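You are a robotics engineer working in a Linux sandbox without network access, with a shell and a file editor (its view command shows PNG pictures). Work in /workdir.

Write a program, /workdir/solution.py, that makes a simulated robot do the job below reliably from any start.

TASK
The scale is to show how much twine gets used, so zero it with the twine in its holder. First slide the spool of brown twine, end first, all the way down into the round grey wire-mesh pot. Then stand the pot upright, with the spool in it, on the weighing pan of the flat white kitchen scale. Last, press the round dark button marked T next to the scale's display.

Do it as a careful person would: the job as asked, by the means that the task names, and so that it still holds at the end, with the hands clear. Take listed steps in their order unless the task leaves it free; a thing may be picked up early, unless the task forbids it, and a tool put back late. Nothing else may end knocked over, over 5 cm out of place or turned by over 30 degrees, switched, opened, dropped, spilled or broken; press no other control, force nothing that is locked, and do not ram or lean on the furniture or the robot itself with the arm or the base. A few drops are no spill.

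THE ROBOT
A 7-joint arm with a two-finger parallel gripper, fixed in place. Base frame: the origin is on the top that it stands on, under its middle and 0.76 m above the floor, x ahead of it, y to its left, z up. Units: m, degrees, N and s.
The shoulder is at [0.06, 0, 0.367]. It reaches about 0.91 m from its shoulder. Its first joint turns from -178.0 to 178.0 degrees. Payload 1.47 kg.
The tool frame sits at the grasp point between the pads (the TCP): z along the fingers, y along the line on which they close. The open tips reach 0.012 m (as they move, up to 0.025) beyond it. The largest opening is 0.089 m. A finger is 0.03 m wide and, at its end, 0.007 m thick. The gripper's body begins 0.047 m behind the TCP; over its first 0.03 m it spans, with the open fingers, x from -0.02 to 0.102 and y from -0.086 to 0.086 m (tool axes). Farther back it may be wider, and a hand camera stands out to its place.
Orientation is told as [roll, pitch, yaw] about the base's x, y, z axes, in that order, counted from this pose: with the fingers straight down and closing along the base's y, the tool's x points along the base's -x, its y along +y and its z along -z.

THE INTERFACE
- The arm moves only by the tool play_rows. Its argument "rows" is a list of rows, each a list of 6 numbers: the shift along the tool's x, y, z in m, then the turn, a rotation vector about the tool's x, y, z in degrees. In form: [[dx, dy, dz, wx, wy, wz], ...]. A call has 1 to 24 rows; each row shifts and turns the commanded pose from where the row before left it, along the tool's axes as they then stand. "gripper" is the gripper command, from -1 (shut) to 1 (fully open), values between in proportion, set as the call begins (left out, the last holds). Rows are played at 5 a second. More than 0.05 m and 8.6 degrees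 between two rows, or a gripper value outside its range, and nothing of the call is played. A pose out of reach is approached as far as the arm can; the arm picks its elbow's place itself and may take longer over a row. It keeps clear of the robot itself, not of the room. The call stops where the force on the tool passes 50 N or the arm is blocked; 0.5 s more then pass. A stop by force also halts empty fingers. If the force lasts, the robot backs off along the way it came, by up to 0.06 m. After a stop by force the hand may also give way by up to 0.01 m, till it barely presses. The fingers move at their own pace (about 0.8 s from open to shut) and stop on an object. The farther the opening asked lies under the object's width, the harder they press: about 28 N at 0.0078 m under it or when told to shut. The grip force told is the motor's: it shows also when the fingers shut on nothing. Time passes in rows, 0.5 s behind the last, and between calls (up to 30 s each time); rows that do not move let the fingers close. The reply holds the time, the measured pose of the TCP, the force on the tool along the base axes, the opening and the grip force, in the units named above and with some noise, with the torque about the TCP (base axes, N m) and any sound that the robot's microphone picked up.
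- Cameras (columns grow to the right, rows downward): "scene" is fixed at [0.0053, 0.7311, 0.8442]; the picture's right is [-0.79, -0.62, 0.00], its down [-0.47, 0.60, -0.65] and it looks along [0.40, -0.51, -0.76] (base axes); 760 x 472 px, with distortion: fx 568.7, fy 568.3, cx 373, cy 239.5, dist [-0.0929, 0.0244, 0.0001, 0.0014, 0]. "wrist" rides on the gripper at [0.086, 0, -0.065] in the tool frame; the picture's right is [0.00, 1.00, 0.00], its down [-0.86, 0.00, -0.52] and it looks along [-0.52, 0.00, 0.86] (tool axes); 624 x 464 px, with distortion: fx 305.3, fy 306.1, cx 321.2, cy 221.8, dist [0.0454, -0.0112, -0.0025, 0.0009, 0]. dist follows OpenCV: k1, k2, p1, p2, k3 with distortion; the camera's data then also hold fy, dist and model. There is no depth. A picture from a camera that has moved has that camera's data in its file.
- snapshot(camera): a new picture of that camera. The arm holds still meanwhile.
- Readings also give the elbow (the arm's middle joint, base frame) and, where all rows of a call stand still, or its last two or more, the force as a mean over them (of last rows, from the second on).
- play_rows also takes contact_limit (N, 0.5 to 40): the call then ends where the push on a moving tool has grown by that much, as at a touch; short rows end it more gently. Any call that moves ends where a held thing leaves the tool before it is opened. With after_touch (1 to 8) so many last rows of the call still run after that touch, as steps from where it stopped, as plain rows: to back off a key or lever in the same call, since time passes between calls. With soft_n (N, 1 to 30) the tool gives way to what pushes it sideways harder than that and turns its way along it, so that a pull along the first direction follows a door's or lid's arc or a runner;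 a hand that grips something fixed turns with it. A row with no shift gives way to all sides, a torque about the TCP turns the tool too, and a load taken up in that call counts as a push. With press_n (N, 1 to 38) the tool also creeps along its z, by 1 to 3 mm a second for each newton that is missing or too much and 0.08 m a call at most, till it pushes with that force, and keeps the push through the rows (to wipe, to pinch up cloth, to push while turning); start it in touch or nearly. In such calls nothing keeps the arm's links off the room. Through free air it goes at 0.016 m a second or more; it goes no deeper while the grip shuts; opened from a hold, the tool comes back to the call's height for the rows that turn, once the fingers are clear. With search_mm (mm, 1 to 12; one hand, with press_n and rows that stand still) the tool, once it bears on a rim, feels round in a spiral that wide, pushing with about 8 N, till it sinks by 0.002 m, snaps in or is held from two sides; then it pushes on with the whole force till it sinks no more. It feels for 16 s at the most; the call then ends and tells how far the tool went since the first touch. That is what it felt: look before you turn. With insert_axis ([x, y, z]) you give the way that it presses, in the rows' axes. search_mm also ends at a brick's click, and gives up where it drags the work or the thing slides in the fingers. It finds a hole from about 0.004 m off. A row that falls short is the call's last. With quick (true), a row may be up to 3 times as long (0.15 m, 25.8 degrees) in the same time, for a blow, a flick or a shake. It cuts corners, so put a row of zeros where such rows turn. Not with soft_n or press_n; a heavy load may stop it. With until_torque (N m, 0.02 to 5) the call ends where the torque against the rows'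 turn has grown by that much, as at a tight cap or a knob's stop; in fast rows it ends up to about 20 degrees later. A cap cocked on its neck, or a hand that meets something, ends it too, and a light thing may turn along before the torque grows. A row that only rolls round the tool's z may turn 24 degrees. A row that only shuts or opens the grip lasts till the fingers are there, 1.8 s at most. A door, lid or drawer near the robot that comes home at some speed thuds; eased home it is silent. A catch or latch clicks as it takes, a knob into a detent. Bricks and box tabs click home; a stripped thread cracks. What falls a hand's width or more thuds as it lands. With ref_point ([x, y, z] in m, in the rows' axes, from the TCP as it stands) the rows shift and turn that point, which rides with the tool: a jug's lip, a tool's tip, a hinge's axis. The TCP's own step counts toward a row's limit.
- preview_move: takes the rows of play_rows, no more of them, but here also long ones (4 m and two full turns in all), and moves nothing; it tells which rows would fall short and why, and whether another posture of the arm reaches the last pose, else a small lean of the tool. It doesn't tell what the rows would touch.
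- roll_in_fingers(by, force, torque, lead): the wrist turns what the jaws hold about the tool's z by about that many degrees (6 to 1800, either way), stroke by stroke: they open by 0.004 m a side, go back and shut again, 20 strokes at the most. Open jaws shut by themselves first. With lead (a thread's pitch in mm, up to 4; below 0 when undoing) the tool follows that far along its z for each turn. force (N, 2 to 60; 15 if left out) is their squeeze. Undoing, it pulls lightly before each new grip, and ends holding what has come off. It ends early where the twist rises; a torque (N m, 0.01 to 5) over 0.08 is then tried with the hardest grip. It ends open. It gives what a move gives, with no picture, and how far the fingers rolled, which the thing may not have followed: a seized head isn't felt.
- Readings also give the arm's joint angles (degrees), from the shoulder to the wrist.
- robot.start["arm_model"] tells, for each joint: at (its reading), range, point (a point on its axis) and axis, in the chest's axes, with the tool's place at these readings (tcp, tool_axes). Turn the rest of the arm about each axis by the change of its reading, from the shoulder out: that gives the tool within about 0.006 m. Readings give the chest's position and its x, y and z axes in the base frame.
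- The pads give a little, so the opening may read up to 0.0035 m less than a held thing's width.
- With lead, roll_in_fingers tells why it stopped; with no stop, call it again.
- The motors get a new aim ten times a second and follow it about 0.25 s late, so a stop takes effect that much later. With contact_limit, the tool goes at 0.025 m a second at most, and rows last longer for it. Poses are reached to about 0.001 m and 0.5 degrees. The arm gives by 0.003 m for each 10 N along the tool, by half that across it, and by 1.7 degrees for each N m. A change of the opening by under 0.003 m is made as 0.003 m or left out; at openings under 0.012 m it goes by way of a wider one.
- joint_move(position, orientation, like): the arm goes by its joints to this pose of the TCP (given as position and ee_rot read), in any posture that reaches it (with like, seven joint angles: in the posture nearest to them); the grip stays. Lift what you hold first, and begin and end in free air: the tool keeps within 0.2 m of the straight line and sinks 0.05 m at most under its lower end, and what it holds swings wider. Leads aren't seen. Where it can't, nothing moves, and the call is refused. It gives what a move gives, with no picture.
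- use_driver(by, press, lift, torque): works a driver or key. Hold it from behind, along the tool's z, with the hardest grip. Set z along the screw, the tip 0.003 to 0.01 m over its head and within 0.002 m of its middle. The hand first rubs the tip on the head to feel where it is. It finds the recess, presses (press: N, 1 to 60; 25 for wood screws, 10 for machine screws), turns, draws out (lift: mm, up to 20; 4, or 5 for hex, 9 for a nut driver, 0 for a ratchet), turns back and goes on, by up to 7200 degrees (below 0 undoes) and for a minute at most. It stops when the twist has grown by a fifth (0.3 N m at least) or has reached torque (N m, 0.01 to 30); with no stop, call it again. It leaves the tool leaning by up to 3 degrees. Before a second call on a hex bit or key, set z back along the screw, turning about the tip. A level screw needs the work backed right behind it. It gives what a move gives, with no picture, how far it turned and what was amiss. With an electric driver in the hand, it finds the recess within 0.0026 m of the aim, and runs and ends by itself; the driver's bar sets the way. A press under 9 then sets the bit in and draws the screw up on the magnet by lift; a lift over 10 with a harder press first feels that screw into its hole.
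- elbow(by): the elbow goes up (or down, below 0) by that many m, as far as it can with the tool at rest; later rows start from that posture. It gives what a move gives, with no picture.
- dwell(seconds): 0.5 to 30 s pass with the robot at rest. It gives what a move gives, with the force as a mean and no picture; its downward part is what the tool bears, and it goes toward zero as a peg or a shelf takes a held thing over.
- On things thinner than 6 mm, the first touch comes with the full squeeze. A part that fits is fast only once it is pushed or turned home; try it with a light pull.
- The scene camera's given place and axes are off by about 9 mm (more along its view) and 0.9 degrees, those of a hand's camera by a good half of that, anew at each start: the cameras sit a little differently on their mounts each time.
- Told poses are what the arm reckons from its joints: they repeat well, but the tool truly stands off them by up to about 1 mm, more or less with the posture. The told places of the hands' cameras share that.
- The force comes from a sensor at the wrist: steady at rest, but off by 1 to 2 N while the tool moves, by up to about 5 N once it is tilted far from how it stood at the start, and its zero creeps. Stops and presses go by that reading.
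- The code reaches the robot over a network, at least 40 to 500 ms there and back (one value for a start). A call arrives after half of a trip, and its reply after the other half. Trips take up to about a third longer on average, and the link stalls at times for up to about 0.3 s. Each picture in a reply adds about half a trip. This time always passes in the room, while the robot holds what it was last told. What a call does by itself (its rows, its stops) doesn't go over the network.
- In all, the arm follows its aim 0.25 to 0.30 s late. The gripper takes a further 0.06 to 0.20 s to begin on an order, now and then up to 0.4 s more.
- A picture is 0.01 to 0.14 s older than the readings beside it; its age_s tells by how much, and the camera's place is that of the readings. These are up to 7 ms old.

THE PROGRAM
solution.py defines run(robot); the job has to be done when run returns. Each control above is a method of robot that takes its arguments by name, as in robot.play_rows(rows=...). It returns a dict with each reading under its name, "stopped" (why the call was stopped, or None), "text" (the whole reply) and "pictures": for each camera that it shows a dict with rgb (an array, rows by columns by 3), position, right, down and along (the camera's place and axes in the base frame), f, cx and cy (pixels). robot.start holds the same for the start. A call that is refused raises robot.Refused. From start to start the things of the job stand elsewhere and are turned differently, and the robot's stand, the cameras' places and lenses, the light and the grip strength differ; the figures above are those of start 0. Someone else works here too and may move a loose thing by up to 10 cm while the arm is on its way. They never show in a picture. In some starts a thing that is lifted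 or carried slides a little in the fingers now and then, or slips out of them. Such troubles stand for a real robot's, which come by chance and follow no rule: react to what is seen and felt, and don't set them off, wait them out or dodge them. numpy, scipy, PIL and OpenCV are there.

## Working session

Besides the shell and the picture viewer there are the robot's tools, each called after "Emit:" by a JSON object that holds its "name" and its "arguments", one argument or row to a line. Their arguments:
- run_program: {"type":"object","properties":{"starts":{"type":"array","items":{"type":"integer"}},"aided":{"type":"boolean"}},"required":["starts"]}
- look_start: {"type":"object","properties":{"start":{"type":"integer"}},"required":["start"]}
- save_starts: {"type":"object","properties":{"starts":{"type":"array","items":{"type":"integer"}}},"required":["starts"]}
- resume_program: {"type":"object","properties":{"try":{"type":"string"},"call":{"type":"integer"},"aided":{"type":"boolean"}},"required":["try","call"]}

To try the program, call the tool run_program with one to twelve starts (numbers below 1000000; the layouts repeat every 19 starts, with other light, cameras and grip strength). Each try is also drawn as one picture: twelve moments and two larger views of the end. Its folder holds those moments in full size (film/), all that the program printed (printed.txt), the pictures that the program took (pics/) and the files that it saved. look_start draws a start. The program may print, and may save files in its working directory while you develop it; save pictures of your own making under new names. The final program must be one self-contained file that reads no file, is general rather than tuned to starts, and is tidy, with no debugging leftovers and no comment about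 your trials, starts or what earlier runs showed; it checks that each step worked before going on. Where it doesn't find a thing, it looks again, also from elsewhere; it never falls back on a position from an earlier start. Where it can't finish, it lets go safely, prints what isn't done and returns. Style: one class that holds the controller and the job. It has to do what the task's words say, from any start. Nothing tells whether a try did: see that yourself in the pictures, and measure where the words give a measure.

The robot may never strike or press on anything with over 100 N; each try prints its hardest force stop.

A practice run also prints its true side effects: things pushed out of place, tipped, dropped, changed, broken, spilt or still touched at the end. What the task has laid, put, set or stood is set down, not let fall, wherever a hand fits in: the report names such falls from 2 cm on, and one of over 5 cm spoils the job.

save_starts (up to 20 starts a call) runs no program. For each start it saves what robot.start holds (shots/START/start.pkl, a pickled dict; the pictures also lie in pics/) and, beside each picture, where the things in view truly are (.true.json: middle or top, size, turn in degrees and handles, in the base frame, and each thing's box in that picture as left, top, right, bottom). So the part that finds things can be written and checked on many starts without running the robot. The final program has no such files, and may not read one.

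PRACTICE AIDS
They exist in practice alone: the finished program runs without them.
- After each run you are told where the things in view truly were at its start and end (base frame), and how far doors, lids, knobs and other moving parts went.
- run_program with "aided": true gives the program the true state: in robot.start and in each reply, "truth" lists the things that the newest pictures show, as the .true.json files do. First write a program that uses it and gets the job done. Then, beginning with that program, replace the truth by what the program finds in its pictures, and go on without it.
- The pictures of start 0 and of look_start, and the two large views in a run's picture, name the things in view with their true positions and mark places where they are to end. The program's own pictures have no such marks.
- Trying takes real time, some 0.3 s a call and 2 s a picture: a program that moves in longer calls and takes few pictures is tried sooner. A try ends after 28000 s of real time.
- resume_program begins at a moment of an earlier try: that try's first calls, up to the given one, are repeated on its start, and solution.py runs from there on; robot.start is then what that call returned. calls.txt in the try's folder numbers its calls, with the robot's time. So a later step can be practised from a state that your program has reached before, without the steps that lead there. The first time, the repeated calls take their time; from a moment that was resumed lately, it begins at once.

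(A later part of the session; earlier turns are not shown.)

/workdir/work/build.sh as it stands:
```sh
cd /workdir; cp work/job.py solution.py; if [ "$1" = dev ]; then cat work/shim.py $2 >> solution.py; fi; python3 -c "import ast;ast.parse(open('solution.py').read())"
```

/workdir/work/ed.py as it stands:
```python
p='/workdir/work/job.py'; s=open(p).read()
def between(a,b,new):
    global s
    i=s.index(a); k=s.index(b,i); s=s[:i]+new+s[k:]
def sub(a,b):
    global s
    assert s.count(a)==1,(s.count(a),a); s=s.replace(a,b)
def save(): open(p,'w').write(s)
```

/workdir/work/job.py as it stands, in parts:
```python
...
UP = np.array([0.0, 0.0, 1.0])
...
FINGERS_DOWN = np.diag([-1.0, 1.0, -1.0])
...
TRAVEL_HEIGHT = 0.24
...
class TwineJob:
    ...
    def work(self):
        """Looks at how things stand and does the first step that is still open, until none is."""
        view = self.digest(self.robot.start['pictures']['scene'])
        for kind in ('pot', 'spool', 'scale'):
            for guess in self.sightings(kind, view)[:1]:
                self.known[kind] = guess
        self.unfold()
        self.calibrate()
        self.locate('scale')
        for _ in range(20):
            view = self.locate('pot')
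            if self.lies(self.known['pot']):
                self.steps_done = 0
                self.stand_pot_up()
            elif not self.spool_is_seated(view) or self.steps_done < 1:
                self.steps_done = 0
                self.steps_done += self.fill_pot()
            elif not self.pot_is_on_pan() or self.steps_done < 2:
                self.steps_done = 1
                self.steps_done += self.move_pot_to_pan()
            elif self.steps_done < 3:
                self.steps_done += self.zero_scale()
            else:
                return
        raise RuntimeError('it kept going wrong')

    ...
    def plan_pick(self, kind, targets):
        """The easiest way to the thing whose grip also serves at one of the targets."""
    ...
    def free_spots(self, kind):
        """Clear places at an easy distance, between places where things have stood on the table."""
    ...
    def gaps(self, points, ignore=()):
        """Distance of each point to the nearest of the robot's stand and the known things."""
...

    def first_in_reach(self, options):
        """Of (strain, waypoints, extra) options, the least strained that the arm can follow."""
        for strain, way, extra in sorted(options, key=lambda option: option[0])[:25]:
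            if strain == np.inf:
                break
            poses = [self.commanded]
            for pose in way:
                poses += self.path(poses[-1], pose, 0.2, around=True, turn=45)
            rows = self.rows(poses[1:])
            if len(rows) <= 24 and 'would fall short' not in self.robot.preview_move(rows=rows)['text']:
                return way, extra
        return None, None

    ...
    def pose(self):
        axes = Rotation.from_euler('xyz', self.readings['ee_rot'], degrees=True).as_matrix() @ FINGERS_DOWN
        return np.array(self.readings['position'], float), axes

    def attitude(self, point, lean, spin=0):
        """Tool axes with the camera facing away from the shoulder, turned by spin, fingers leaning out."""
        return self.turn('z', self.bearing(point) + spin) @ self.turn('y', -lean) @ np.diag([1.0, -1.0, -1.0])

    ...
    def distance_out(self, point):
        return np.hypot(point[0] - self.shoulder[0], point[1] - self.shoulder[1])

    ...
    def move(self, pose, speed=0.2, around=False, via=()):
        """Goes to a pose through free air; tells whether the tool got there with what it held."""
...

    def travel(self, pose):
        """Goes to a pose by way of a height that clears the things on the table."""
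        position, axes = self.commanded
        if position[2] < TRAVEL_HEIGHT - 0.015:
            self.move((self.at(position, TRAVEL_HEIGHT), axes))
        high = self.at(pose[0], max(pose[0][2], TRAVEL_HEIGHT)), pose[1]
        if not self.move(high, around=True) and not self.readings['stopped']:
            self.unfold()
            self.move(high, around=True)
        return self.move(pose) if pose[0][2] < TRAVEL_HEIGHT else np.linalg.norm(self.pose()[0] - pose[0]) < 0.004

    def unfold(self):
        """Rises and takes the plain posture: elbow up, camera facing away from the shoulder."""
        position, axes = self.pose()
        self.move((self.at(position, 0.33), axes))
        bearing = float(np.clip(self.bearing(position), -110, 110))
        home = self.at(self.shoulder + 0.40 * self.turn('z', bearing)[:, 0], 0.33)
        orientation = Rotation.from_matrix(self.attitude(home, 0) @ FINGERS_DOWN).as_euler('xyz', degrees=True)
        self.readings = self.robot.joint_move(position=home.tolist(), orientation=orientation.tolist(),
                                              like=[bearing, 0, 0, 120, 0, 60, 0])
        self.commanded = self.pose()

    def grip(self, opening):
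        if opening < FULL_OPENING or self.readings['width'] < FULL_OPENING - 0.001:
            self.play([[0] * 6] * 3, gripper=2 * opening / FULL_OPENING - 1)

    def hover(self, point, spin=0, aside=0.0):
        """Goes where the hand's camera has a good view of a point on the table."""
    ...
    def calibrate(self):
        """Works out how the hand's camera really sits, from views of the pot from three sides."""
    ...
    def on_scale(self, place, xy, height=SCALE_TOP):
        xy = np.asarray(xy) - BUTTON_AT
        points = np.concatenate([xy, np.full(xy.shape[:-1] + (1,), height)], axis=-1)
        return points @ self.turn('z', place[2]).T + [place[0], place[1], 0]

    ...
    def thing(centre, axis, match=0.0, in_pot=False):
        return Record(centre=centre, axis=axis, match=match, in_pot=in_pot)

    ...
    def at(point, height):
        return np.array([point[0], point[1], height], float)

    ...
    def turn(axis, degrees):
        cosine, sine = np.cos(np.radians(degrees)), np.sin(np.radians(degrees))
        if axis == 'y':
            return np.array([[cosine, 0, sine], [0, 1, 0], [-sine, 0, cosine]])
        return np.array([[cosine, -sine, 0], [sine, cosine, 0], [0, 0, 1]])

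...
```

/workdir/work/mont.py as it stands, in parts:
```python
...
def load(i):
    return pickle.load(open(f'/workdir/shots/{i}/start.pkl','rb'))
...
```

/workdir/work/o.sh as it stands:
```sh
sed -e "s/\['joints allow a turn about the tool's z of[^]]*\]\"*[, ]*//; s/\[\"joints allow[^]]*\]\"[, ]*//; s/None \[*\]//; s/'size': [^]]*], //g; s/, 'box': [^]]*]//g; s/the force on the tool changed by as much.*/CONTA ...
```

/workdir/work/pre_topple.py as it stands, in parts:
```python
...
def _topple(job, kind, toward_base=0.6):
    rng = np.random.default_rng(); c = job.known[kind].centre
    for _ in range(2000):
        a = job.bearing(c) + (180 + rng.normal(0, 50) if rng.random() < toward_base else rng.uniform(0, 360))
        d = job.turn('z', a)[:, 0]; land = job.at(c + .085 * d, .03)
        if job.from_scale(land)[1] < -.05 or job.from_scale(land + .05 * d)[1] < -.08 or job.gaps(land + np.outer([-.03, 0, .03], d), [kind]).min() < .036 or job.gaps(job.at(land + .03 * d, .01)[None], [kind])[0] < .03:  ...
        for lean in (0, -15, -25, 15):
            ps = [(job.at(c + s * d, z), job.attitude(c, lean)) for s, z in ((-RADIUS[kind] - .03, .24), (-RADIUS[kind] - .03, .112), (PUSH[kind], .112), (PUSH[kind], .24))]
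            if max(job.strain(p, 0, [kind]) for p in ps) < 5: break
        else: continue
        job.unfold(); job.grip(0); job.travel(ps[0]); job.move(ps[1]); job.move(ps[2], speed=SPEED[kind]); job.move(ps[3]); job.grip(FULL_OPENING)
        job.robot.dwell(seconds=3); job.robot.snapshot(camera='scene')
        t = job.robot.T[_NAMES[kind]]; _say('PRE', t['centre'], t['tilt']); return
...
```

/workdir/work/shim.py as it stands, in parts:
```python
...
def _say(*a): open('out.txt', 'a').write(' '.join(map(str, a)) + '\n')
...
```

Emit:
{"name": "run_program", "arguments": {
  "starts": [23,29,32,33,37,26],
  "aided": true
}}

```text
start 23: the program ran to its end; ended at 178 s after 84 calls; force stops 0; side effects: none; picture: runs/012_start23/film.png
truly, at the start (base frame, m): cord spool middle [0.252, 0.047, 0.056], turned -124.0 degrees; pen pot middle [0.631, -0.052, 0.049], turned -118.0 degrees; kitchen scale pan top [0.845, 0.018, 0.018], turned 0.0 degrees; kitchen scale tare button middle [0.9, -0.086, 0.019], slid to -0.0 (shut 0.0, open 0.002); loaded glue stick middle [0.231, 0.268, 0.113], slid to 0.0 (shut 0.0, open 0.1); glue gun middle [0.238, 0.305, 0.066], turned 0.0 degrees; red and white braid middle [0.445, 0.362, 0.087], its own corners [[0.399, 0.202, 0.003], [0.425, 0.191, 0.003], [0.467, 0.455, 0.03], [0.439, 0.454, 0.029]], 63% lying open; cord offcut middle [0.282, 0.279, 0.002], turned 0.0 degrees; cord offcut middle [0.284, 0.292, 0.002], turned 0.0 degrees; unfinished rope basket middle [0.411, 0.397, 0.089], turned -178.0 degrees; cord offcut middle [0.281, 0.357, 0.003], turned 0.0 degrees; ribbon scrap middle [0.239, 0.37, 0.0], its own corners [[0.233, 0.361, 0.0], [0.246, 0.361, 0.0], [0.246, 0.38, 0.0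], [0.233, 0.38, 0.0]], 100% lying open; glue gun cord middle [0.003, 0.217, 0.006]
truly, at the end (base frame, m): cord spool middle [0.847, 0.018, 0.078], turned -117.0 degrees; pen pot middle [0.846, 0.017, 0.067], turned -106.0 degrees; kitchen scale pan top [0.845, 0.018, 0.018], turned 0.0 degrees; kitchen scale tare button middle [0.9, -0.086, 0.019], slid to -0.0 (shut 0.0, open 0.002); kitchen scale middle [0.845, 0.0, 0.009], turned 0.0 degrees; green and white spare braid middle [0.905, 0.155, 0.003], its own corners [[1.155, 0.141, 0.003], [1.155, 0.169, 0.003], [0.655, 0.169, 0.003], [0.655, 0.141, 0.003]], 100% lying open; length of red ribbon middle [0.92, 0.204, 0.0], its own corners [[1.12, 0.21, 0.0], [1.119, 0.223, 0.0], [0.72, 0.198, 0.0], [0.721, 0.185, 0.0]], 100% lying open; length of white cord middle [0.898, 0.27, 0.002]; clothes peg middle [0.883, 0.358, 0.005], turned 140.0 degrees
truly, parts that move: kitchen scale tare button slides from 0 (shut) to 2 (open) mm: -0 at the start, -0 to -0 on the way, -0 at the end; loaded glue stick slides from 0 (shut) to 100 (open) mm: 0 at the start, 0 to 0 on the way, 0 at the end; peg jaw turns from 0 (shut) to 14 (open) degrees: -0 at the start, -0 to -0 on the way, -0 at the end; glue gun switch slides from 0 (shut) to 7 (open) mm: 7 at the start, 7 to 7 on the way, 7 at the end; wire stand turns from 0 (shut) to 70 (open) degrees: -0 at the start, -0 to -0 on the way, -0 at the end; peg jaw turns from 0 (shut) to 14 (open) degrees: -0 at the start, -0 to -0 on the way, -0 at the end; peg jaw turns from 0 (shut) to 14 (open) degrees: -0 at the start, -0 to -0 on the way, -0 at the end
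Done: the spool is in the pot, the pot is on the pan, and the scale is zeroed.

start 29: the program ran to its end; ended at 181 s after 101 calls; force stops 0; side effects: none; picture: runs/012_start29/film.png
truly, at the start (base frame, m): cord spool middle [0.232, 0.017, 0.056], turned -49.0 degrees; pen pot middle [0.581, -0.011, 0.049], turned -95.0 degrees; kitchen scale pan top [0.805, 0.018, 0.018], turned 0.0 degrees; kitchen scale tare button middle [0.86, -0.086, 0.019], slid to -0.0 (shut 0.0, open 0.002)
truly, at the end (base frame, m): cord spool middle [0.808, 0.019, 0.078], turned -51.0 degrees; pen pot middle [0.805, 0.017, 0.067], turned -88.0 degrees; kitchen scale pan top [0.805, 0.018, 0.018], turned 0.0 degrees; kitchen scale tare button middle [0.86, -0.086, 0.019], slid to -0.0 (shut 0.0, open 0.002); kitchen scale middle [0.805, 0.0, 0.009], turned 0.0 degrees; green and white spare braid middle [0.805, 0.155, 0.003], its own corners [[1.055, 0.141, 0.003], [1.055, 0.169, 0.003], [0.555, 0.169, 0.003], [0.555, 0.141, 0.003]], 100% lying open; length of red ribbon middle [0.82, 0.204, 0.0], its own corners [[1.02, 0.21, 0.0], [1.019, 0.223, 0.0], [0.62, 0.198, 0.0], [0.621, 0.185, 0.0]], 100% lying open; length of white cord middle [0.798, 0.27, 0.002]; clothes peg middle [0.783, 0.358, 0.005], turned 140.0 degrees; peg jaw middle [0.784, 0.366, 0.005], turned to -0.0 degrees (shut 0.0, open 14.0)
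truly, parts that move: kitchen scale tare button slides from 0 (shut) to 2 (open) mm: -0 at the start, -0 to -0 on the way, -0 at the end; loaded glue stick slides from 0 (shut) to 100 (open) mm: 0 at the start, 0 to 0 on the way, 0 at the end; glue gun switch slides from 0 (shut) to 7 (open) mm: 7 at the start, 7 to 7 on the way, 7 at the end; wire stand turns from 0 (shut) to 70 (open) degrees: -0 at the start, -0 to -0 on the way, -0 at the end; peg jaw turns from 0 (shut) to 14 (open) degrees: -0 at the start, -0 to -0 on the way, -0 at the end; peg jaw turns from 0 (shut) to 14 (open) degrees: -0 at the start, -0 to -0 on the way, -0 at the end; peg jaw turns from 0 (shut) to 14 (open) degrees: -0 at the start, -0 to -0 on the way, -0 at the end
Done: the spool is in the pot, the pot is on the pan, and the scale is zeroed.

start 32: the program ran to its end; ended at 248 s after 149 calls; force stops 0; side effects: none; picture: runs/012_start32/film.png
truly, at the start (base frame, m): cord spool middle [0.258, 0.06, 0.056], turned 165.0 degrees; pen pot middle [0.323, 0.16, 0.049], turned 47.0 degrees; kitchen scale pan top [0.544, 0.498, 0.018], turned 45.0 degrees; kitchen scale tare button middle [0.656, 0.464, 0.019], slid to -0.0 (shut 0.0, open 0.002); red and white braid middle [0.059, 0.5, 0.087], its own corners [[0.14, 0.354, 0.003], [0.165, 0.364, 0.003], [0.008, 0.581, 0.03], [-0.01, 0.561, 0.029]], 63% lying open; loaded glue stick middle [-0.026, 0.282, 0.113], slid to 0.0 (shut 0.0, open 0.1); unfinished rope basket middle [0.01, 0.501, 0.089], turned -133.0 degrees; glue gun middle [-0.047, 0.313, 0.066], turned 45.0 degrees; ribbon scrap middle [-0.092, 0.36, 0.0], its own corners [[-0.09, 0.349, 0.0], [-0.081, 0.358, 0.0], [-0.095, 0.372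, 0.0], [-0.104, 0.363, 0.0]], 100% lying open; kitchen scale middle [0.557, 0.486, 0.009], turned 45.0 degrees
truly, at the end (base frame, m): cord spool middle [0.542, 0.498, 0.078], turned 177.0 degrees; pen pot middle [0.544, 0.496, 0.067], turned 61.0 degrees; kitchen scale pan top [0.544, 0.498, 0.018], turned 45.0 degrees; kitchen scale tare button middle [0.656, 0.464, 0.019], slid to -0.0 (shut 0.0, open 0.002); kitchen scale middle [0.557, 0.486, 0.009], turned 45.0 degrees; green and white spare braid middle [0.53, 0.679, 0.003], its own corners [[0.717, 0.846, 0.003], [0.697, 0.865, 0.003], [0.344, 0.512, 0.003], [0.364, 0.492, 0.003]], 100% lying open; length of red ribbon middle [0.506, 0.724, 0.0], its own corners [[0.644, 0.869, 0.0], [0.634, 0.878, 0.0], [0.369, 0.579, 0.0], [0.379, 0.57, 0.0]], 100% lying open; length of white cord middle [0.444, 0.755, 0.002]; clothes peg middle [0.372, 0.807, 0.005], turned -175.0 degrees
truly, parts that move: kitchen scale tare button slides from 0 (shut) to 2 (open) mm: -0 at the start, -0 to 0.8 on the way, -0 at the end; loaded glue stick slides from 0 (shut) to 100 (open) mm: 0 at the start, 0 to 0 on the way, 0 at the end; glue gun switch slides from 0 (shut) to 7 (open) mm: 7 at the start, 7 to 7 on the way, 7 at the end; wire stand turns from 0 (shut) to 70 (open) degrees: -0 at the start, -0 to -0 on the way, -0 at the end; peg jaw turns from 0 (shut) to 14 (open) degrees: -0 at the start, -0 to -0 on the way, -0 at the end; peg jaw turns from 0 (shut) to 14 (open) degrees: -0 at the start, -0 to -0 on the way, -0 at the end; peg jaw turns from 0 (shut) to 14 (open) degrees: -0 at the start, -0 to -0 on the way, -0 at the end
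Done: the spool is in the pot, the pot is on the pan, and the scale is zeroed.

start 33: the program ran to its end; ended at 142 s after 81 calls; force stops 0; side effects: none; picture: runs/012_start33/film.png
truly, at the start (base frame, m): cord spool middle [0.195, 0.195, 0.056], turned 77.0 degrees; pen pot middle [0.354, 0.424, 0.049], turned 4.0 degrees; kitchen scale pan top [0.55, 0.575, 0.018], turned 45.0 degrees; kitchen scale tare button middle [0.663, 0.541, 0.019], slid to -0.0 (shut 0.0, open 0.002); red and white braid middle [-0.153, 0.359, 0.087], its own corners [[-0.073, 0.212, 0.003], [-0.047, 0.223, 0.003], [-0.204, 0.44, 0.03], [-0.223, 0.419, 0.029]], 63% lying open; length of white cord middle [0.232, 0.614, 0.002]; green and white spare braid middle [0.318, 0.537, 0.003], its own corners [[0.505, 0.704, 0.003], [0.485, 0.724, 0.003], [0.132, 0.37, 0.003], [0.151, 0.351, 0.003]], 100% lying open; length of red ribbon middle [0.294, 0.583, 0.0], its own corners [[0.432, 0.728, 0.0], [0.422, 0.737, 0.0], [0.157, 0.437, 0.0], [0.167, 0.428, 0.0]], 100% lying open; flat-back pearl middle [0.038, 0.638, 0.006], turned 45.0 degrees; clothes peg middle [0.16, 0.666, 0.005], turned -175.0 degrees; peg jaw middle [0.155, 0.672, 0.005], turned to -0.0 degrees (shut 0.0, open 14.0); flat-back pearl middle [0.046, 0.661, 0.006], turned 45.0 degrees; ribbon rose middle [-0.051, 0.603, 0.01], turned 139.0 degrees; flat-back pearl middle [0.078, 0.676, 0.006], turned 45.0 degrees; ribbon rose middle [-0.037, 0.629, 0.01], turned 152.0 degrees; ribbon rose middle [-0.006, 0.663, 0.01], turned 78.0 degrees
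truly, at the end (base frame, m): cord spool middle [0.545, 0.574, 0.078], turned 83.0 degrees; pen pot middle [0.549, 0.574, 0.067], turned -5.0 degrees; kitchen scale tare button middle [0.663, 0.541, 0.019], slid to -0.0 (shut 0.0, open 0.002); kitchen scale middle [0.563, 0.563, 0.009], turned 45.0 degrees; green and white spare braid middle [0.318, 0.537, 0.003], its own corners [[0.505, 0.704, 0.003], [0.485, 0.724, 0.003], [0.132, 0.37, 0.003], [0.151, 0.351, 0.003]], 100% lying open; length of red ribbon middle [0.294, 0.583, 0.0], its own corners [[0.432, 0.728, 0.0], [0.422, 0.737, 0.0], [0.157, 0.437, 0.0], [0.167, 0.428, 0.0]], 100% lying open; length of white cord middle [0.232, 0.614, 0.002]
truly, parts that move: kitchen scale tare button slides from 0 (shut) to 2 (open) mm: -0 at the start, -0 to -0 on the way, -0 at the end; peg jaw turns from 0 (shut) to 14 (open) degrees: -0 at the start, -0 to -0 on the way, -0 at the end; loaded glue stick slides from 0 (shut) to 100 (open) mm: 0 at the start, 0 to 0 on the way, 0 at the end; peg jaw turns from 0 (shut) to 14 (open) degrees: -0 at the start, -0 to -0 on the way, -0 at the end; peg jaw turns from 0 (shut) to 14 (open) degrees: -0 at the start, -0 to -0 on the way, -0 at the end; peg jaw turns from 0 (shut) to 14 (open) degrees: -0 at the start, -0 to -0 on the way, -0 at the end
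Done: the spool is in the pot, the pot is on the pan, and the scale is zeroed.

start 37: the program ran to its end; ended at 73 s after 58 calls; force stops 0; side effects: none; picture: runs/012_start37/film.png
truly, at the start (base frame, m): cord spool middle [-0.004, -0.184, 0.056], turned -72.0 degrees; pen pot middle [0.209, 0.14, 0.049], turned 143.0 degrees; kitchen scale pan top [0.41, 0.226, 0.018], turned 45.0 degrees; kitchen scale tare button middle [0.523, 0.192, 0.019], slid to -0.0 (shut 0.0, open 0.002); green and white spare braid middle [0.248, 0.325, 0.003], its own corners [[0.434, 0.492, 0.003], [0.414, 0.512, 0.003], [0.061, 0.158, 0.003], [0.081, 0.139, 0.003]], 100% lying open; length of red ribbon middle [0.224, 0.37, 0.0], its own corners [[0.361, 0.516, 0.0], [0.351, 0.525, 0.0], [0.086, 0.225, 0.0], [0.096, 0.216, 0.0]], 100% lying open; length of white cord middle [0.162, 0.402, 0.002]; kitchen scale middle [0.423, 0.213, 0.009], turned 45.0 degrees; ribbon reel middle [0.382, 0.778, 0.069], turned 45.0 degrees
truly, at the end (base frame, m): cord spool middle [-0.021, -0.174, 0.058], turned -74.0 degrees; pen pot middle [0.209, 0.14, 0.049], turned 143.0 degrees; kitchen scale pan top [0.41, 0.226, 0.018], turned 45.0 degrees; kitchen scale tare button middle [0.523, 0.192, 0.019], slid to -0.0 (shut 0.0, open 0.002); loaded glue stick middle [-0.309, -0.071, 0.113], slid to 0.0 (shut 0.0, open 0.1); glue gun trigger middle [-0.324, -0.048, 0.045], turned to -0.0 degrees (shut 0.0, open 22.0); glue gun middle [-0.33, -0.041, 0.066], turned 45.0 degrees; red and white braid middle [-0.224, 0.146, 0.087], its own corners [[-0.143, 0.0, 0.003], [-0.118, 0.011, 0.003], [-0.275, 0.228, 0.03], [-0.293, 0.207, 0.029]], 63% lying open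; unfinished rope basket middle [-0.273, 0.147, 0.089], turned -133.0 degrees
truly, parts that move: kitchen scale tare button slides from 0 (shut) to 2 (open) mm: -0 at the start, -0 to -0 on the way, -0 at the end; loaded glue stick slides from 0 (shut) to 100 (open) mm: 0 at the start, 0 to 0 on the way, 0 at the end; glue gun trigger turns from 0 (shut) to 22 (open) degrees: -0 at the start, -0 to -0 on the way, -0 at the end; wire stand turns from 0 (shut) to 70 (open) degrees: -0 at the start, -0 to -0 on the way, -0 at the end; peg jaw turns from 0 (shut) to 14 (open) degrees: -0 at the start, -0 to -0 on the way, -0 at the end; feed collar slides from 0 (shut) to 6 (open) mm: -0 at the start, -0 to -0 on the way, -0 at the end
Stopped, because the spool cannot be gripped where it is. Not done: put the spool into the pot; stand the pot on the pan; zero the scale.

start 26: the program ran to its end; ended at 161 s after 82 calls; force stops 0; side effects: none; picture: runs/012_start26/film.png
truly, at the start (base frame, m): cord spool middle [0.282, -0.088, 0.056], turned -31.0 degrees; pen pot middle [0.386, -0.092, 0.049], turned -99.0 degrees; kitchen scale pan top [0.749, 0.018, 0.018], turned 0.0 degrees; kitchen scale tare button middle [0.804, -0.086, 0.019], slid to -0.0 (shut 0.0, open 0.002)
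truly, at the end (base frame, m): cord spool middle [0.749, 0.017, 0.078], turned -6.0 degrees; pen pot middle [0.75, 0.017, 0.067], turned -77.0 degrees; kitchen scale pan top [0.749, 0.018, 0.018], turned 0.0 degrees; kitchen scale tare button middle [0.804, -0.086, 0.019], slid to -0.0 (shut 0.0, open 0.002); kitchen scale middle [0.749, 0.0, 0.009], turned 0.0 degrees; green and white spare braid middle [0.605, 0.155, 0.003], its own corners [[0.855, 0.141, 0.003], [0.855, 0.169, 0.003], [0.355, 0.169, 0.003], [0.355, 0.141, 0.003]], 100% lying open; length of red ribbon middle [0.62, 0.204, 0.0], its own corners [[0.82, 0.21, 0.0], [0.819, 0.223, 0.0], [0.42, 0.198, 0.0], [0.421, 0.185, 0.0]], 100% lying open; length of white cord middle [0.598, 0.27, 0.002]; clothes peg middle [0.583, 0.358, 0.005], turned 140.0 degrees; peg jaw middle [0.584, 0.366, 0.005], turned to -0.0 degrees (shut 0.0, open 14.0)
truly, parts that move: kitchen scale tare button slides from 0 (shut) to 2 (open) mm: -0 at the start, -0 to -0 on the way, -0 at the end; peg jaw turns from 0 (shut) to 14 (open) degrees: -0 at the start, -0 to -0 on the way, -0 at the end; peg jaw turns from 0 (shut) to 14 (open) degrees: -0 at the start, -0 to -0 on the way, -0 at the end; peg jaw turns from 0 (shut) to 14 (open) degrees: -0 at the start, -0 to -0 on the way, -0 at the end
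Done: the spool is in the pot, the pot is on the pan, and the scale is zeroed.
```

```bash
cd /workdir; python3 work/ev.py runs/012_*; bash work/o.sh runs/012_start37/out.txt 190 | sed -n '/^locate spool/,$p' | awk 'NR<=7' 
```

```text
012_start23 PRE [0.27, 0.041, 0.058] 19 P(e6) cal W P S(z0.94) plan5/-5,0 again(z0.95) st0.91 held(t2) past.69 slideT P in.84 plan25/-5,0 st0.8 down P in.92 W click v displT P in.93
012_start26 PRE [0.289, -0.069, 0.058] 20 P(e6) cal W P S(z0.94) plan-5/-6,0 again(z0.94) st0.9 held past.82 slideT P in.87 plan0/-4,0 st0.5 down P(e5)(z0.99) in.82(e4)(z0.99) W click v displT P in.85
012_start29 PRE [0.232, 0.017, 0.056] 0 P(e7) cal W P S plan-25/4,0 st0.91 held past.77 slideT P in.86 plan15/1,0 st0.65 SLIP carryF P in.92 plan15/0,0 st0.64 down P in.87 W click v displT P in.87
012_start32 PRE [0.25, 0.078, 0.058] 20 P cal W P S(z0.94) plan-10/-2,0 again(z0.94) st0.93 SLIP pickF P S plan-15/-1,0 st0.93 SLIP carryF P S plan-15/0,0 st0.95 held past.81 slideT P in.85 plan0/-1,0 st0.48 SLIP carryF P in.85 plan0/-5,0 st0.47 SLIP carryF P in.80 plan0/1,0 st0.46 down P in.93 W click v displT P in.92
012_start33 PRE [0.185, 0.211, 0.058] 19 P cal W P S(z0.94) plan0/-22,0 again(z0.94) st0.91 held past.69 slideT P in.85 plan15/5,0 st0.6 down P(e5) in.92 W click v displT P in.91
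012_start37 PRE [-0.021, -0.174, 0.058] 20 P cal W P S(z0.93) ~pv ~pv ~pv ~pv ~pv ~pv ~pv ~pv ~pv ~pv ~pv ~pv ~pv ~pv ~pv ~pv ~pv ~pv ~pv ~pv ~pv ~pv ~pv ~pv ~pv planNone/ planNone/
locate spool [-0.02  -0.173  0.059] ax [-0.3   0.23  0.93] m 0.96 err [0.5 1.3 0.6] tilt 20 (1s)
    #34 preview would fall short: row 1,2,3,4,5 (row 1: the arm would meet the robot's body; short by 0.039 m and 25.0 deg
    #35 preview would fall short: row 1,2,3,4,5 (row 1: the arm would meet the robot's body; short by 0.037 m and 26.0 deg
    #36 preview would fall short: row 1,2,3,4,5 (row 1: the arm would meet the robot's body; short by 0.025 m and 23.0 deg
    #37 preview would fall short: row 2,3,4,5,6 (row 2: the arm would meet the robot's body; short by 0.018 m and 18.0 deg
    #38 preview would fall short: row 1,2,3,4,5 (row 1: the arm would meet the robot's body; short by 0.022 m and 17.0 deg
    #39 preview would fall short: row 1,2,3,4,5,6 (row 1: the arm would meet the robot's body; short by 0.013 m and 11.0 
```

```bash
cd /workdir; bash work/o.sh runs/012_start37/out.txt 150 | grep -B4 '^locate spool' | head -5;  bash work/o.sh runs/012_start37/out.txt 190 | grep preview | sed 's/.*short: //' | cut -c1-75 | sort | uniq -c | sort -rn | head -6; echo; bash work/o.sh runs/010_start18/out.txt 150 | sed -n '/^locate spool/,/^carry/p' | grep -e '#' | grep -v pic | cut -c1-150; tail -3 runs/012_start37/calls.txt | cut -c1-300; python3 - <<'E'
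import pickle,numpy as np
s=pickle.load(open('/workdir/shots/18/start.pkl','rb'))
for k,v in s['arm_model'].items(): print(k,np.round(v,3).tolist() if not isinstance(v,str) else v)
E
```

```text
    #30 play_ 67.8 [0.0399,-0.2064,0.2398] [-0.1,-9.4,84.7] F [-0.2,0.1,0.1] w 0.0888 0.0 q [-26,-84,-59,160,-52,100,52]  
    #31 play_ 69.6 [-0.0205,-0.1897,0.2397] [0.1,-10.1,67.5] F [-0.1,0.1,-0.1] w 0.0888 0.0 q [-28,-108,-60,156,-59,123,67]  
    #32 play_ 70.4 [-0.019,-0.191,0.2394] [-0.1,-10.2,67.6] F [0.0,0.4,0.2] w 0.0888 0.0 q [-28,-108,-60,156,-59,122,67]  
    #33 pic 7 wrist locate<fill_pot
locate spool [-0.02  -0.173  0.059] ax [-0.3   0.23  0.93] m 0.96 err [0.5 1.3 0.6] tilt 20 (1s)
      3 row 1,2,3,4,5,6,7,8,9,10 (row 1: the arm would meet the robot's body; short
      2 row 1,2,3,4,5 (row 1: the arm would meet the robot's body; short by 0.043 m
      1 row 4,5,6,7,8,9,10 (row 4: the arm would meet the robot's body; short by 0.
      1 row 4,5,6,7,8,12,13,14,15,16,17,18 (row 4: the arm would meet the robot's b
      1 row 4,5,6,7,8 (row 4: the arm would meet the robot's body; short by 0.006 m
      1 row 4,5,6,7,8 (row 4: the arm would meet the robot's body; short by 0.004 m

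    #18 preview would fall short: row 3 (row 3: the arm would meet the robot's body; short by 0.033 m and 0.0 degrees; another
    #20 play_ 44.0 [-0.0066,-0.2,0.2402] [0.3,-19.9,79.6] F [0.4,-0.1,0.6] w 0.0887 0.0 q [-22,-92,-66,150,-53,116,56]  
    #21 play_ 45.5 [-0.0065,-0.2002,0.1771] [0.2,-20.2,79.6] F [0.4,0.1,0.4] w 0.0887 0.0 q [-25,-95,-78,154,-65,113,54]  
    #23 play_ 46.7 [-0.0074,-0.2003,0.1771] [0.2,-20.1,79.6] F [0.1,0.2,0.4] w 0.0887 0.1 q [-25,-95,-77,154,-65,113,54]  
    #24 play_ 50.2 [-0.0045,-0.1844,0.11] [0.3,-20.1,79.6] F [0.0,0.0,0.2] w 0.0887 0.2 q [-31,-96,-92,159,-79,109,51]  
    #26 play_ 52.1 [-0.0044,-0.1844,0.1102] [0.3,-20.1,79.6] F [-0.5,-0.2,0.7] w 0.0648 27.9 q [-31,-96,-92,159,-79,109,51]  
    #27 play_ 53.4 [-0.0038,-0.1853,0.1455] [0.2,-20.1,79.6] F [0.3,0.0,-1.6] w 0.0648 27.4 q [-29,-96,-84,158,-71,111,53]  
    #28 play_ 55.7 [0.1339,-0.1855,0.1458] [-0.1,-20.2,117.8] F [0.0,0.2,-1.3] w 0.0648 28.0 q [11,-94,-84,157,-70,108,54]  
    #29 play_ 57.1 [0.1338,-0.1853,0.2217] [-0.1,-20.2,117.7] F [0.4,0.3,-1.4] w 0.0648 28.1 q [14,-92,-68,153,-54,113,56]  
    #30 play_ 62.0 [0.2131,0.1412,0.2218] [-0.4,-20.0,-137.1] F [0.3,0.4,-1.8] w 0.0644 27.7 q [116,-70,-68,154,-47,95,48]  
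    #31 play_ 62.9 [0.2114,0.1422,0.2217] [0.5,-20.0,-136.8] F [0.3,0.3,-1.2] w 0.0644 27.6 q [116,-70,-67,154,-46,95,48]  
    #32 play_ 63.8 [0.2115,0.142,0.2212] [0.1,-20.1,-136.8] F [0.6,0.4,-1.2] w 0.0644 28.4 q [116,-70,-68,154,-46,95,48]  
56 72.7 s preview_move
57 72.8 s preview_move
58 72.9 s preview_move
at [10.13, 4.52, 19.29, 118.15, -1.76, 57.56, -149.7]
range [[-175.0, 175.0], [-116.0, 118.0], [-175.0, 175.0], [-3.0, 181.0], [-175.0, 175.0], [-95.0, 178.0], [-175.0, 175.0]]
point [[0.06, 0.0, 0.0], [0.06, 0.0, 0.0], [0.083, 0.004, 0.292], [0.128, 0.03, 0.288], [0.415, 0.195, 0.17], [0.415, 0.195, 0.17], [0.481, 0.233, 0.073]]
axis [[0.0, 0.0, 1.0], [-0.176, 0.984, 0.0], [0.078, 0.014, 0.997], [-0.49, 0.871, 0.026], [0.729, 0.426, -0.536], [-0.505, 0.863, 0.0], [0.0, 0.0, -1.0]]Traceback (most recent call last):
  File "<stdin>", line 3, in <module>
    return _wrapfunc(a, 'round', decimals=decimals, out=out)
    return _wrapit(obj, method, *args, **kwds)
    result = getattr(arr, method)(*args, **kwds)
numpy._core._exceptions._UFuncOutputCastingError: Cannot cast ufunc 'multiply' output from dtype('float64') to dtype('bool') with casting rule 'same_kind'
```

View /workdir/runs/012_start37/film/11_73s.png

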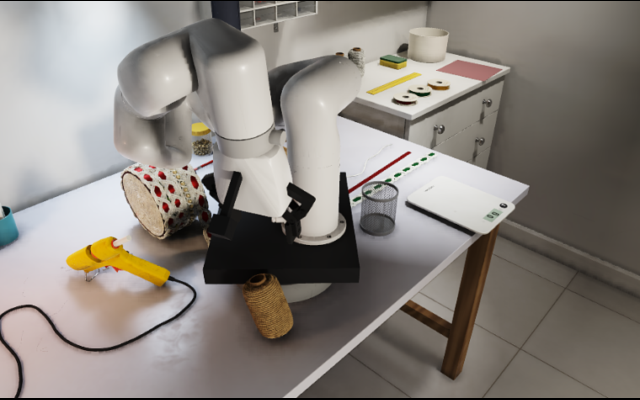

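```bash
cd /workdir/work; python3 - <<'E'
from ed import *
between("    def travel(self, pose):","    def grip(self, opening):",'''    def travel(self, pose):
        """Goes to a pose by way of a height that clears the things on the table."""
        position, axes = self.commanded
        if position[2] < TRAVEL_HEIGHT - 0.015:
            self.move((self.at(position, TRAVEL_HEIGHT), axes))
        if abs(self.bearing(pose[0]) - self.readings['joint angles'][0]) > 65:
            self.unfold(pose[0])
        high = self.at(pose[0], max(pose[0][2], TRAVEL_HEIGHT)), pose[1]
        arrived = self.move(high, around=True)
        if not arrived and not self.readings['stopped']:
            self.unfold(pose[0])
            arrived = self.move(high, around=True)
        return arrived and (pose[0][2] >= TRAVEL_HEIGHT or self.move(pose))

    def unfold(self, point):
        """Rises and takes the plain posture, elbow up and camera outward, facing a point."""
        position, axes = self.pose()
        self.move((self.at(position, 0.33), axes))
        start, end = np.clip([self.bearing(position), self.bearing(point)], -135, 135)
        for bearing in np.linspace(end, start, int(np.ceil(abs(end - start) / 70 + 0.7)))[::-1]:
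            home = self.at(self.shoulder + 0.40 * self.turn('z', bearing)[:, 0], 0.33)
            orientation = Rotation.from_matrix(self.attitude(home, 0) @ FINGERS_DOWN).as_euler('xyz', degrees=True)
            self.readings = self.robot.joint_move(position=home.tolist(), orientation=orientation.tolist(),
                                                  like=[float(bearing), 0, 0, 120, 0, 60, 0])
            self.commanded = self.pose()

''')
sub("        self.unfold()\n        self.calibrate()","        self.unfold(self.pose()[0])\n        self.calibrate()")
between("    def first_in_reach","            poses = [self.commanded]",'''    def first_in_reach(self, options):
        """Of (strain, waypoints, extra) options, one with little strain that the arm can follow."""
        options = sorted((option for option in options if option[0] < np.inf), key=lambda option: option[0])
        for rank in np.unique(np.geomspace(1, len(options), 70).round().astype(int)) if options else ():
            _, way, extra = options[rank - 1]
''')
save()
E
sed -i 's/job.unfold();/job.unfold(c);/; s/PUSH = {.spool.: -.005/PUSH = {"spool": .02/' pre_topple.py
cat > pre_plan.py <<'E'

def _prelude(job):
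    import pickle
    L = pickle.loads(_LAY); rng = np.random.default_rng(1); job.unfold(job.pose()[0])
    for i in (18, 14, 0, 15, 10, 4, 13, 3, 7, 16, 11):
        for k in range(10):
            b, p, c0 = L[i]; yaw = round(np.degrees(np.arctan2(b[1], b[0])) / 45 + .12) * 45
            sc = job.thing(None, UP); sc.place = np.array([b[0], b[1], yaw]); sc.centre = job.on_scale(sc.place, [.02, -.03])
            job.known = {'scale': sc, 'pot': job.thing(np.array(p), UP), 'spool': job.thing(np.array(c0), UP)}; job.footings = [t.centre for t in job.known.values()]; job.snags = []
            while True:
                a = rng.uniform(0, 360); ax = job.turn('z', a)[:, 0]; c = job.at(c0 + rng.uniform(.04, .11) * ax, .0325)
                if job.gaps(c + np.outer([-.04, 0, .04], ax), ['spool']).min() > .0325 and job.gaps(job.at(c, .01)[None], ['spool']).min() > .03: break
            job.known['spool'] = job.thing(c, job.turn('z', rng.normal(0, 10)) @ ax)
            try:
                h0 = job.hover(np.array(p)); h = job.hover(c); n = job.robot.n
                way, held = job.plan_pick('spool', job.free_spots('spool'))
                _say('CASE', i, c.round(3), round(a), 'r', round(job.distance_out(c), 2), 'gap', job.gaps(c + np.outer([-.04, 0, .04], ax), ['spool']).round(3), 'hover', h0, h, 'previews', job.robot.n - n, 'OK' if way else 'FAIL')
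            except job.robot.Refused as e: _say('CASE', i, 'REFUSED', str(e)[:200]); job.commanded = job.pose()
    job.run = lambda: None
E
python3 - <<'E'
import pickle
L=pickle.load(open('/workdir/work/layouts.pkl','rb'))
D={i:[T[n]['centre'] for n in('kitchen scale tare button','pen pot','cord spool')] for i,T in L.items()}
open('/workdir/work/pre_plan.py','a').write(f'_LAY = {pickle.dumps(D)!r}\n')
E
cd ..; bash work/build.sh dev work/pre_plan.py
```

```text
(no output)
```

Emit:
{"name": "run_program", "arguments": {
  "starts": [2],
  "aided": true
}}

```text
start 2: the program ran to its end; ended at 1106 s after 518 calls; force stops 0; side effects: none; picture: runs/013_start2/film.png
truly, at the start (base frame, m): cord spool middle [0.34, -0.078, 0.056], turned -141.0 degrees; pen pot middle [0.405, 0.034, 0.049], turned -115.0 degrees; kitchen scale pan top [0.669, 0.018, 0.018], turned 0.0 degrees; kitchen scale tare button middle [0.724, -0.086, 0.019], slid to -0.0 (shut 0.0, open 0.002)
truly, at the end (base frame, m): cord spool middle [0.34, -0.078, 0.056], turned -141.0 degrees; pen pot middle [0.405, 0.034, 0.049], turned -115.0 degrees; kitchen scale pan top [0.669, 0.018, 0.018], turned 0.0 degrees; kitchen scale tare button middle [0.724, -0.086, 0.019], slid to -0.0 (shut 0.0, open 0.002)
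truly, parts that move: kitchen scale tare button slides from 0 (shut) to 2 (open) mm: -0 at the start, -0 to -0 on the way, -0 at the end; loaded glue stick slides from 0 (shut) to 100 (open) mm: 0 at the start, 0 to 0 on the way, 0 at the end; glue gun trigger turns from 0 (shut) to 22 (open) degrees: -0 at the start, -0 to -0 on the way, -0 at the end
```

```bash
cd /workdir; grep -c CASE runs/013_start2/out.txt; grep CASE runs/013_start2/out.txt | grep -v 'True True previews 1 OK' | cut -c1-220
```

```text
110
CASE 18 [-0.11  -0.192  0.032] 184 r 0.26 gap [0.069 0.072 0.078] hover True True previews 2 OK
CASE 18 [ 0.028 -0.245  0.032] 298 r 0.25 gap [0.089 0.125 0.16 ] hover True True previews 2 OK
CASE 18 [ 0.087 -0.168  0.032] 10 r 0.17 gap [0.055 0.048 0.041] hover True True previews 15 FAIL
CASE 18 [-0.004 -0.244  0.032] 270 r 0.25 gap [0.084 0.124 0.164] hover True True previews 2 OK
CASE 18 [ 0.103 -0.197  0.032] 353 r 0.2 gap [0.072 0.077 0.083] hover True True previews 2 OK
CASE 18 [-0.061 -0.199  0.032] 195 r 0.23 gap [0.069 0.079 0.089] hover True True previews 9 OK
CASE 18 [ 0.071 -0.198  0.032] 349 r 0.2 gap [0.071 0.078 0.086] hover True True previews 5 OK
CASE 18 [-0.071 -0.25   0.032] 224 r 0.28 gap [0.102 0.13  0.158] hover True True previews 2 OK
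CASE 18 [ 0.033 -0.205  0.032] 330 r 0.21 gap [0.065 0.085 0.105] hover True True previews 2 OK
CASE 15 [ 0.096 -0.21   0.032] 176 r 0.21 gap [0.093 0.09  0.087] hover True True previews 6 OK
CASE 10 [0.296 0.104 0.032] 54 r 0.26 gap [0.142 0.166 0.189] hover True True previews 2 OK
CASE 10 [0.204 0.112 0.032] 106 r 0.18 gap [0.085 0.074 0.063] hover True True previews 3 OK
CASE 13 [0.308 0.075 0.032] 17 r 0.26 gap [0.07  0.046 0.037] hover True True previews 0 FAIL
CASE 13 [ 0.211 -0.027  0.032] 242 r 0.15 gap [0.1   0.081 0.062] hover True True previews 2 OK
CASE 13 [0.306 0.067 0.032] 8 r 0.25 gap [0.074 0.055 0.05 ] hover True True previews 0 FAIL
CASE 13 [0.303 0.066 0.032] 7 r 0.25 gap [0.076 0.056 0.052] hover True True previews 0 FAIL
CASE 3 [ 0.289 -0.276  0.032] 291 r 0.36 gap [0.08  0.052 0.035] hover True True previews 3 OK
CASE 7 [ 0.305 -0.125  0.032] 301 r 0.28 gap [0.062 0.048 0.05 ] hover True True previews 4 OK
CASE 7 [ 0.205 -0.119  0.032] 202 r 0.19 gap [0.105 0.075 0.04 ] hover True True previews 2 OK
CASE 7 [ 0.197 -0.132  0.032] 207 r 0.19 gap [0.102 0.068 0.044] hover True True previews 2 OK
CASE 7 [0.262 0.008 0.032] 102 r 0.2 gap [0.091 0.119 0.124] hover True True previews 2 OK
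CASE 11 [ 0.396 -0.166  0.032] 353 r 0.37 gap [0.187 0.221 0.215] hover True True previews 2 OK
```

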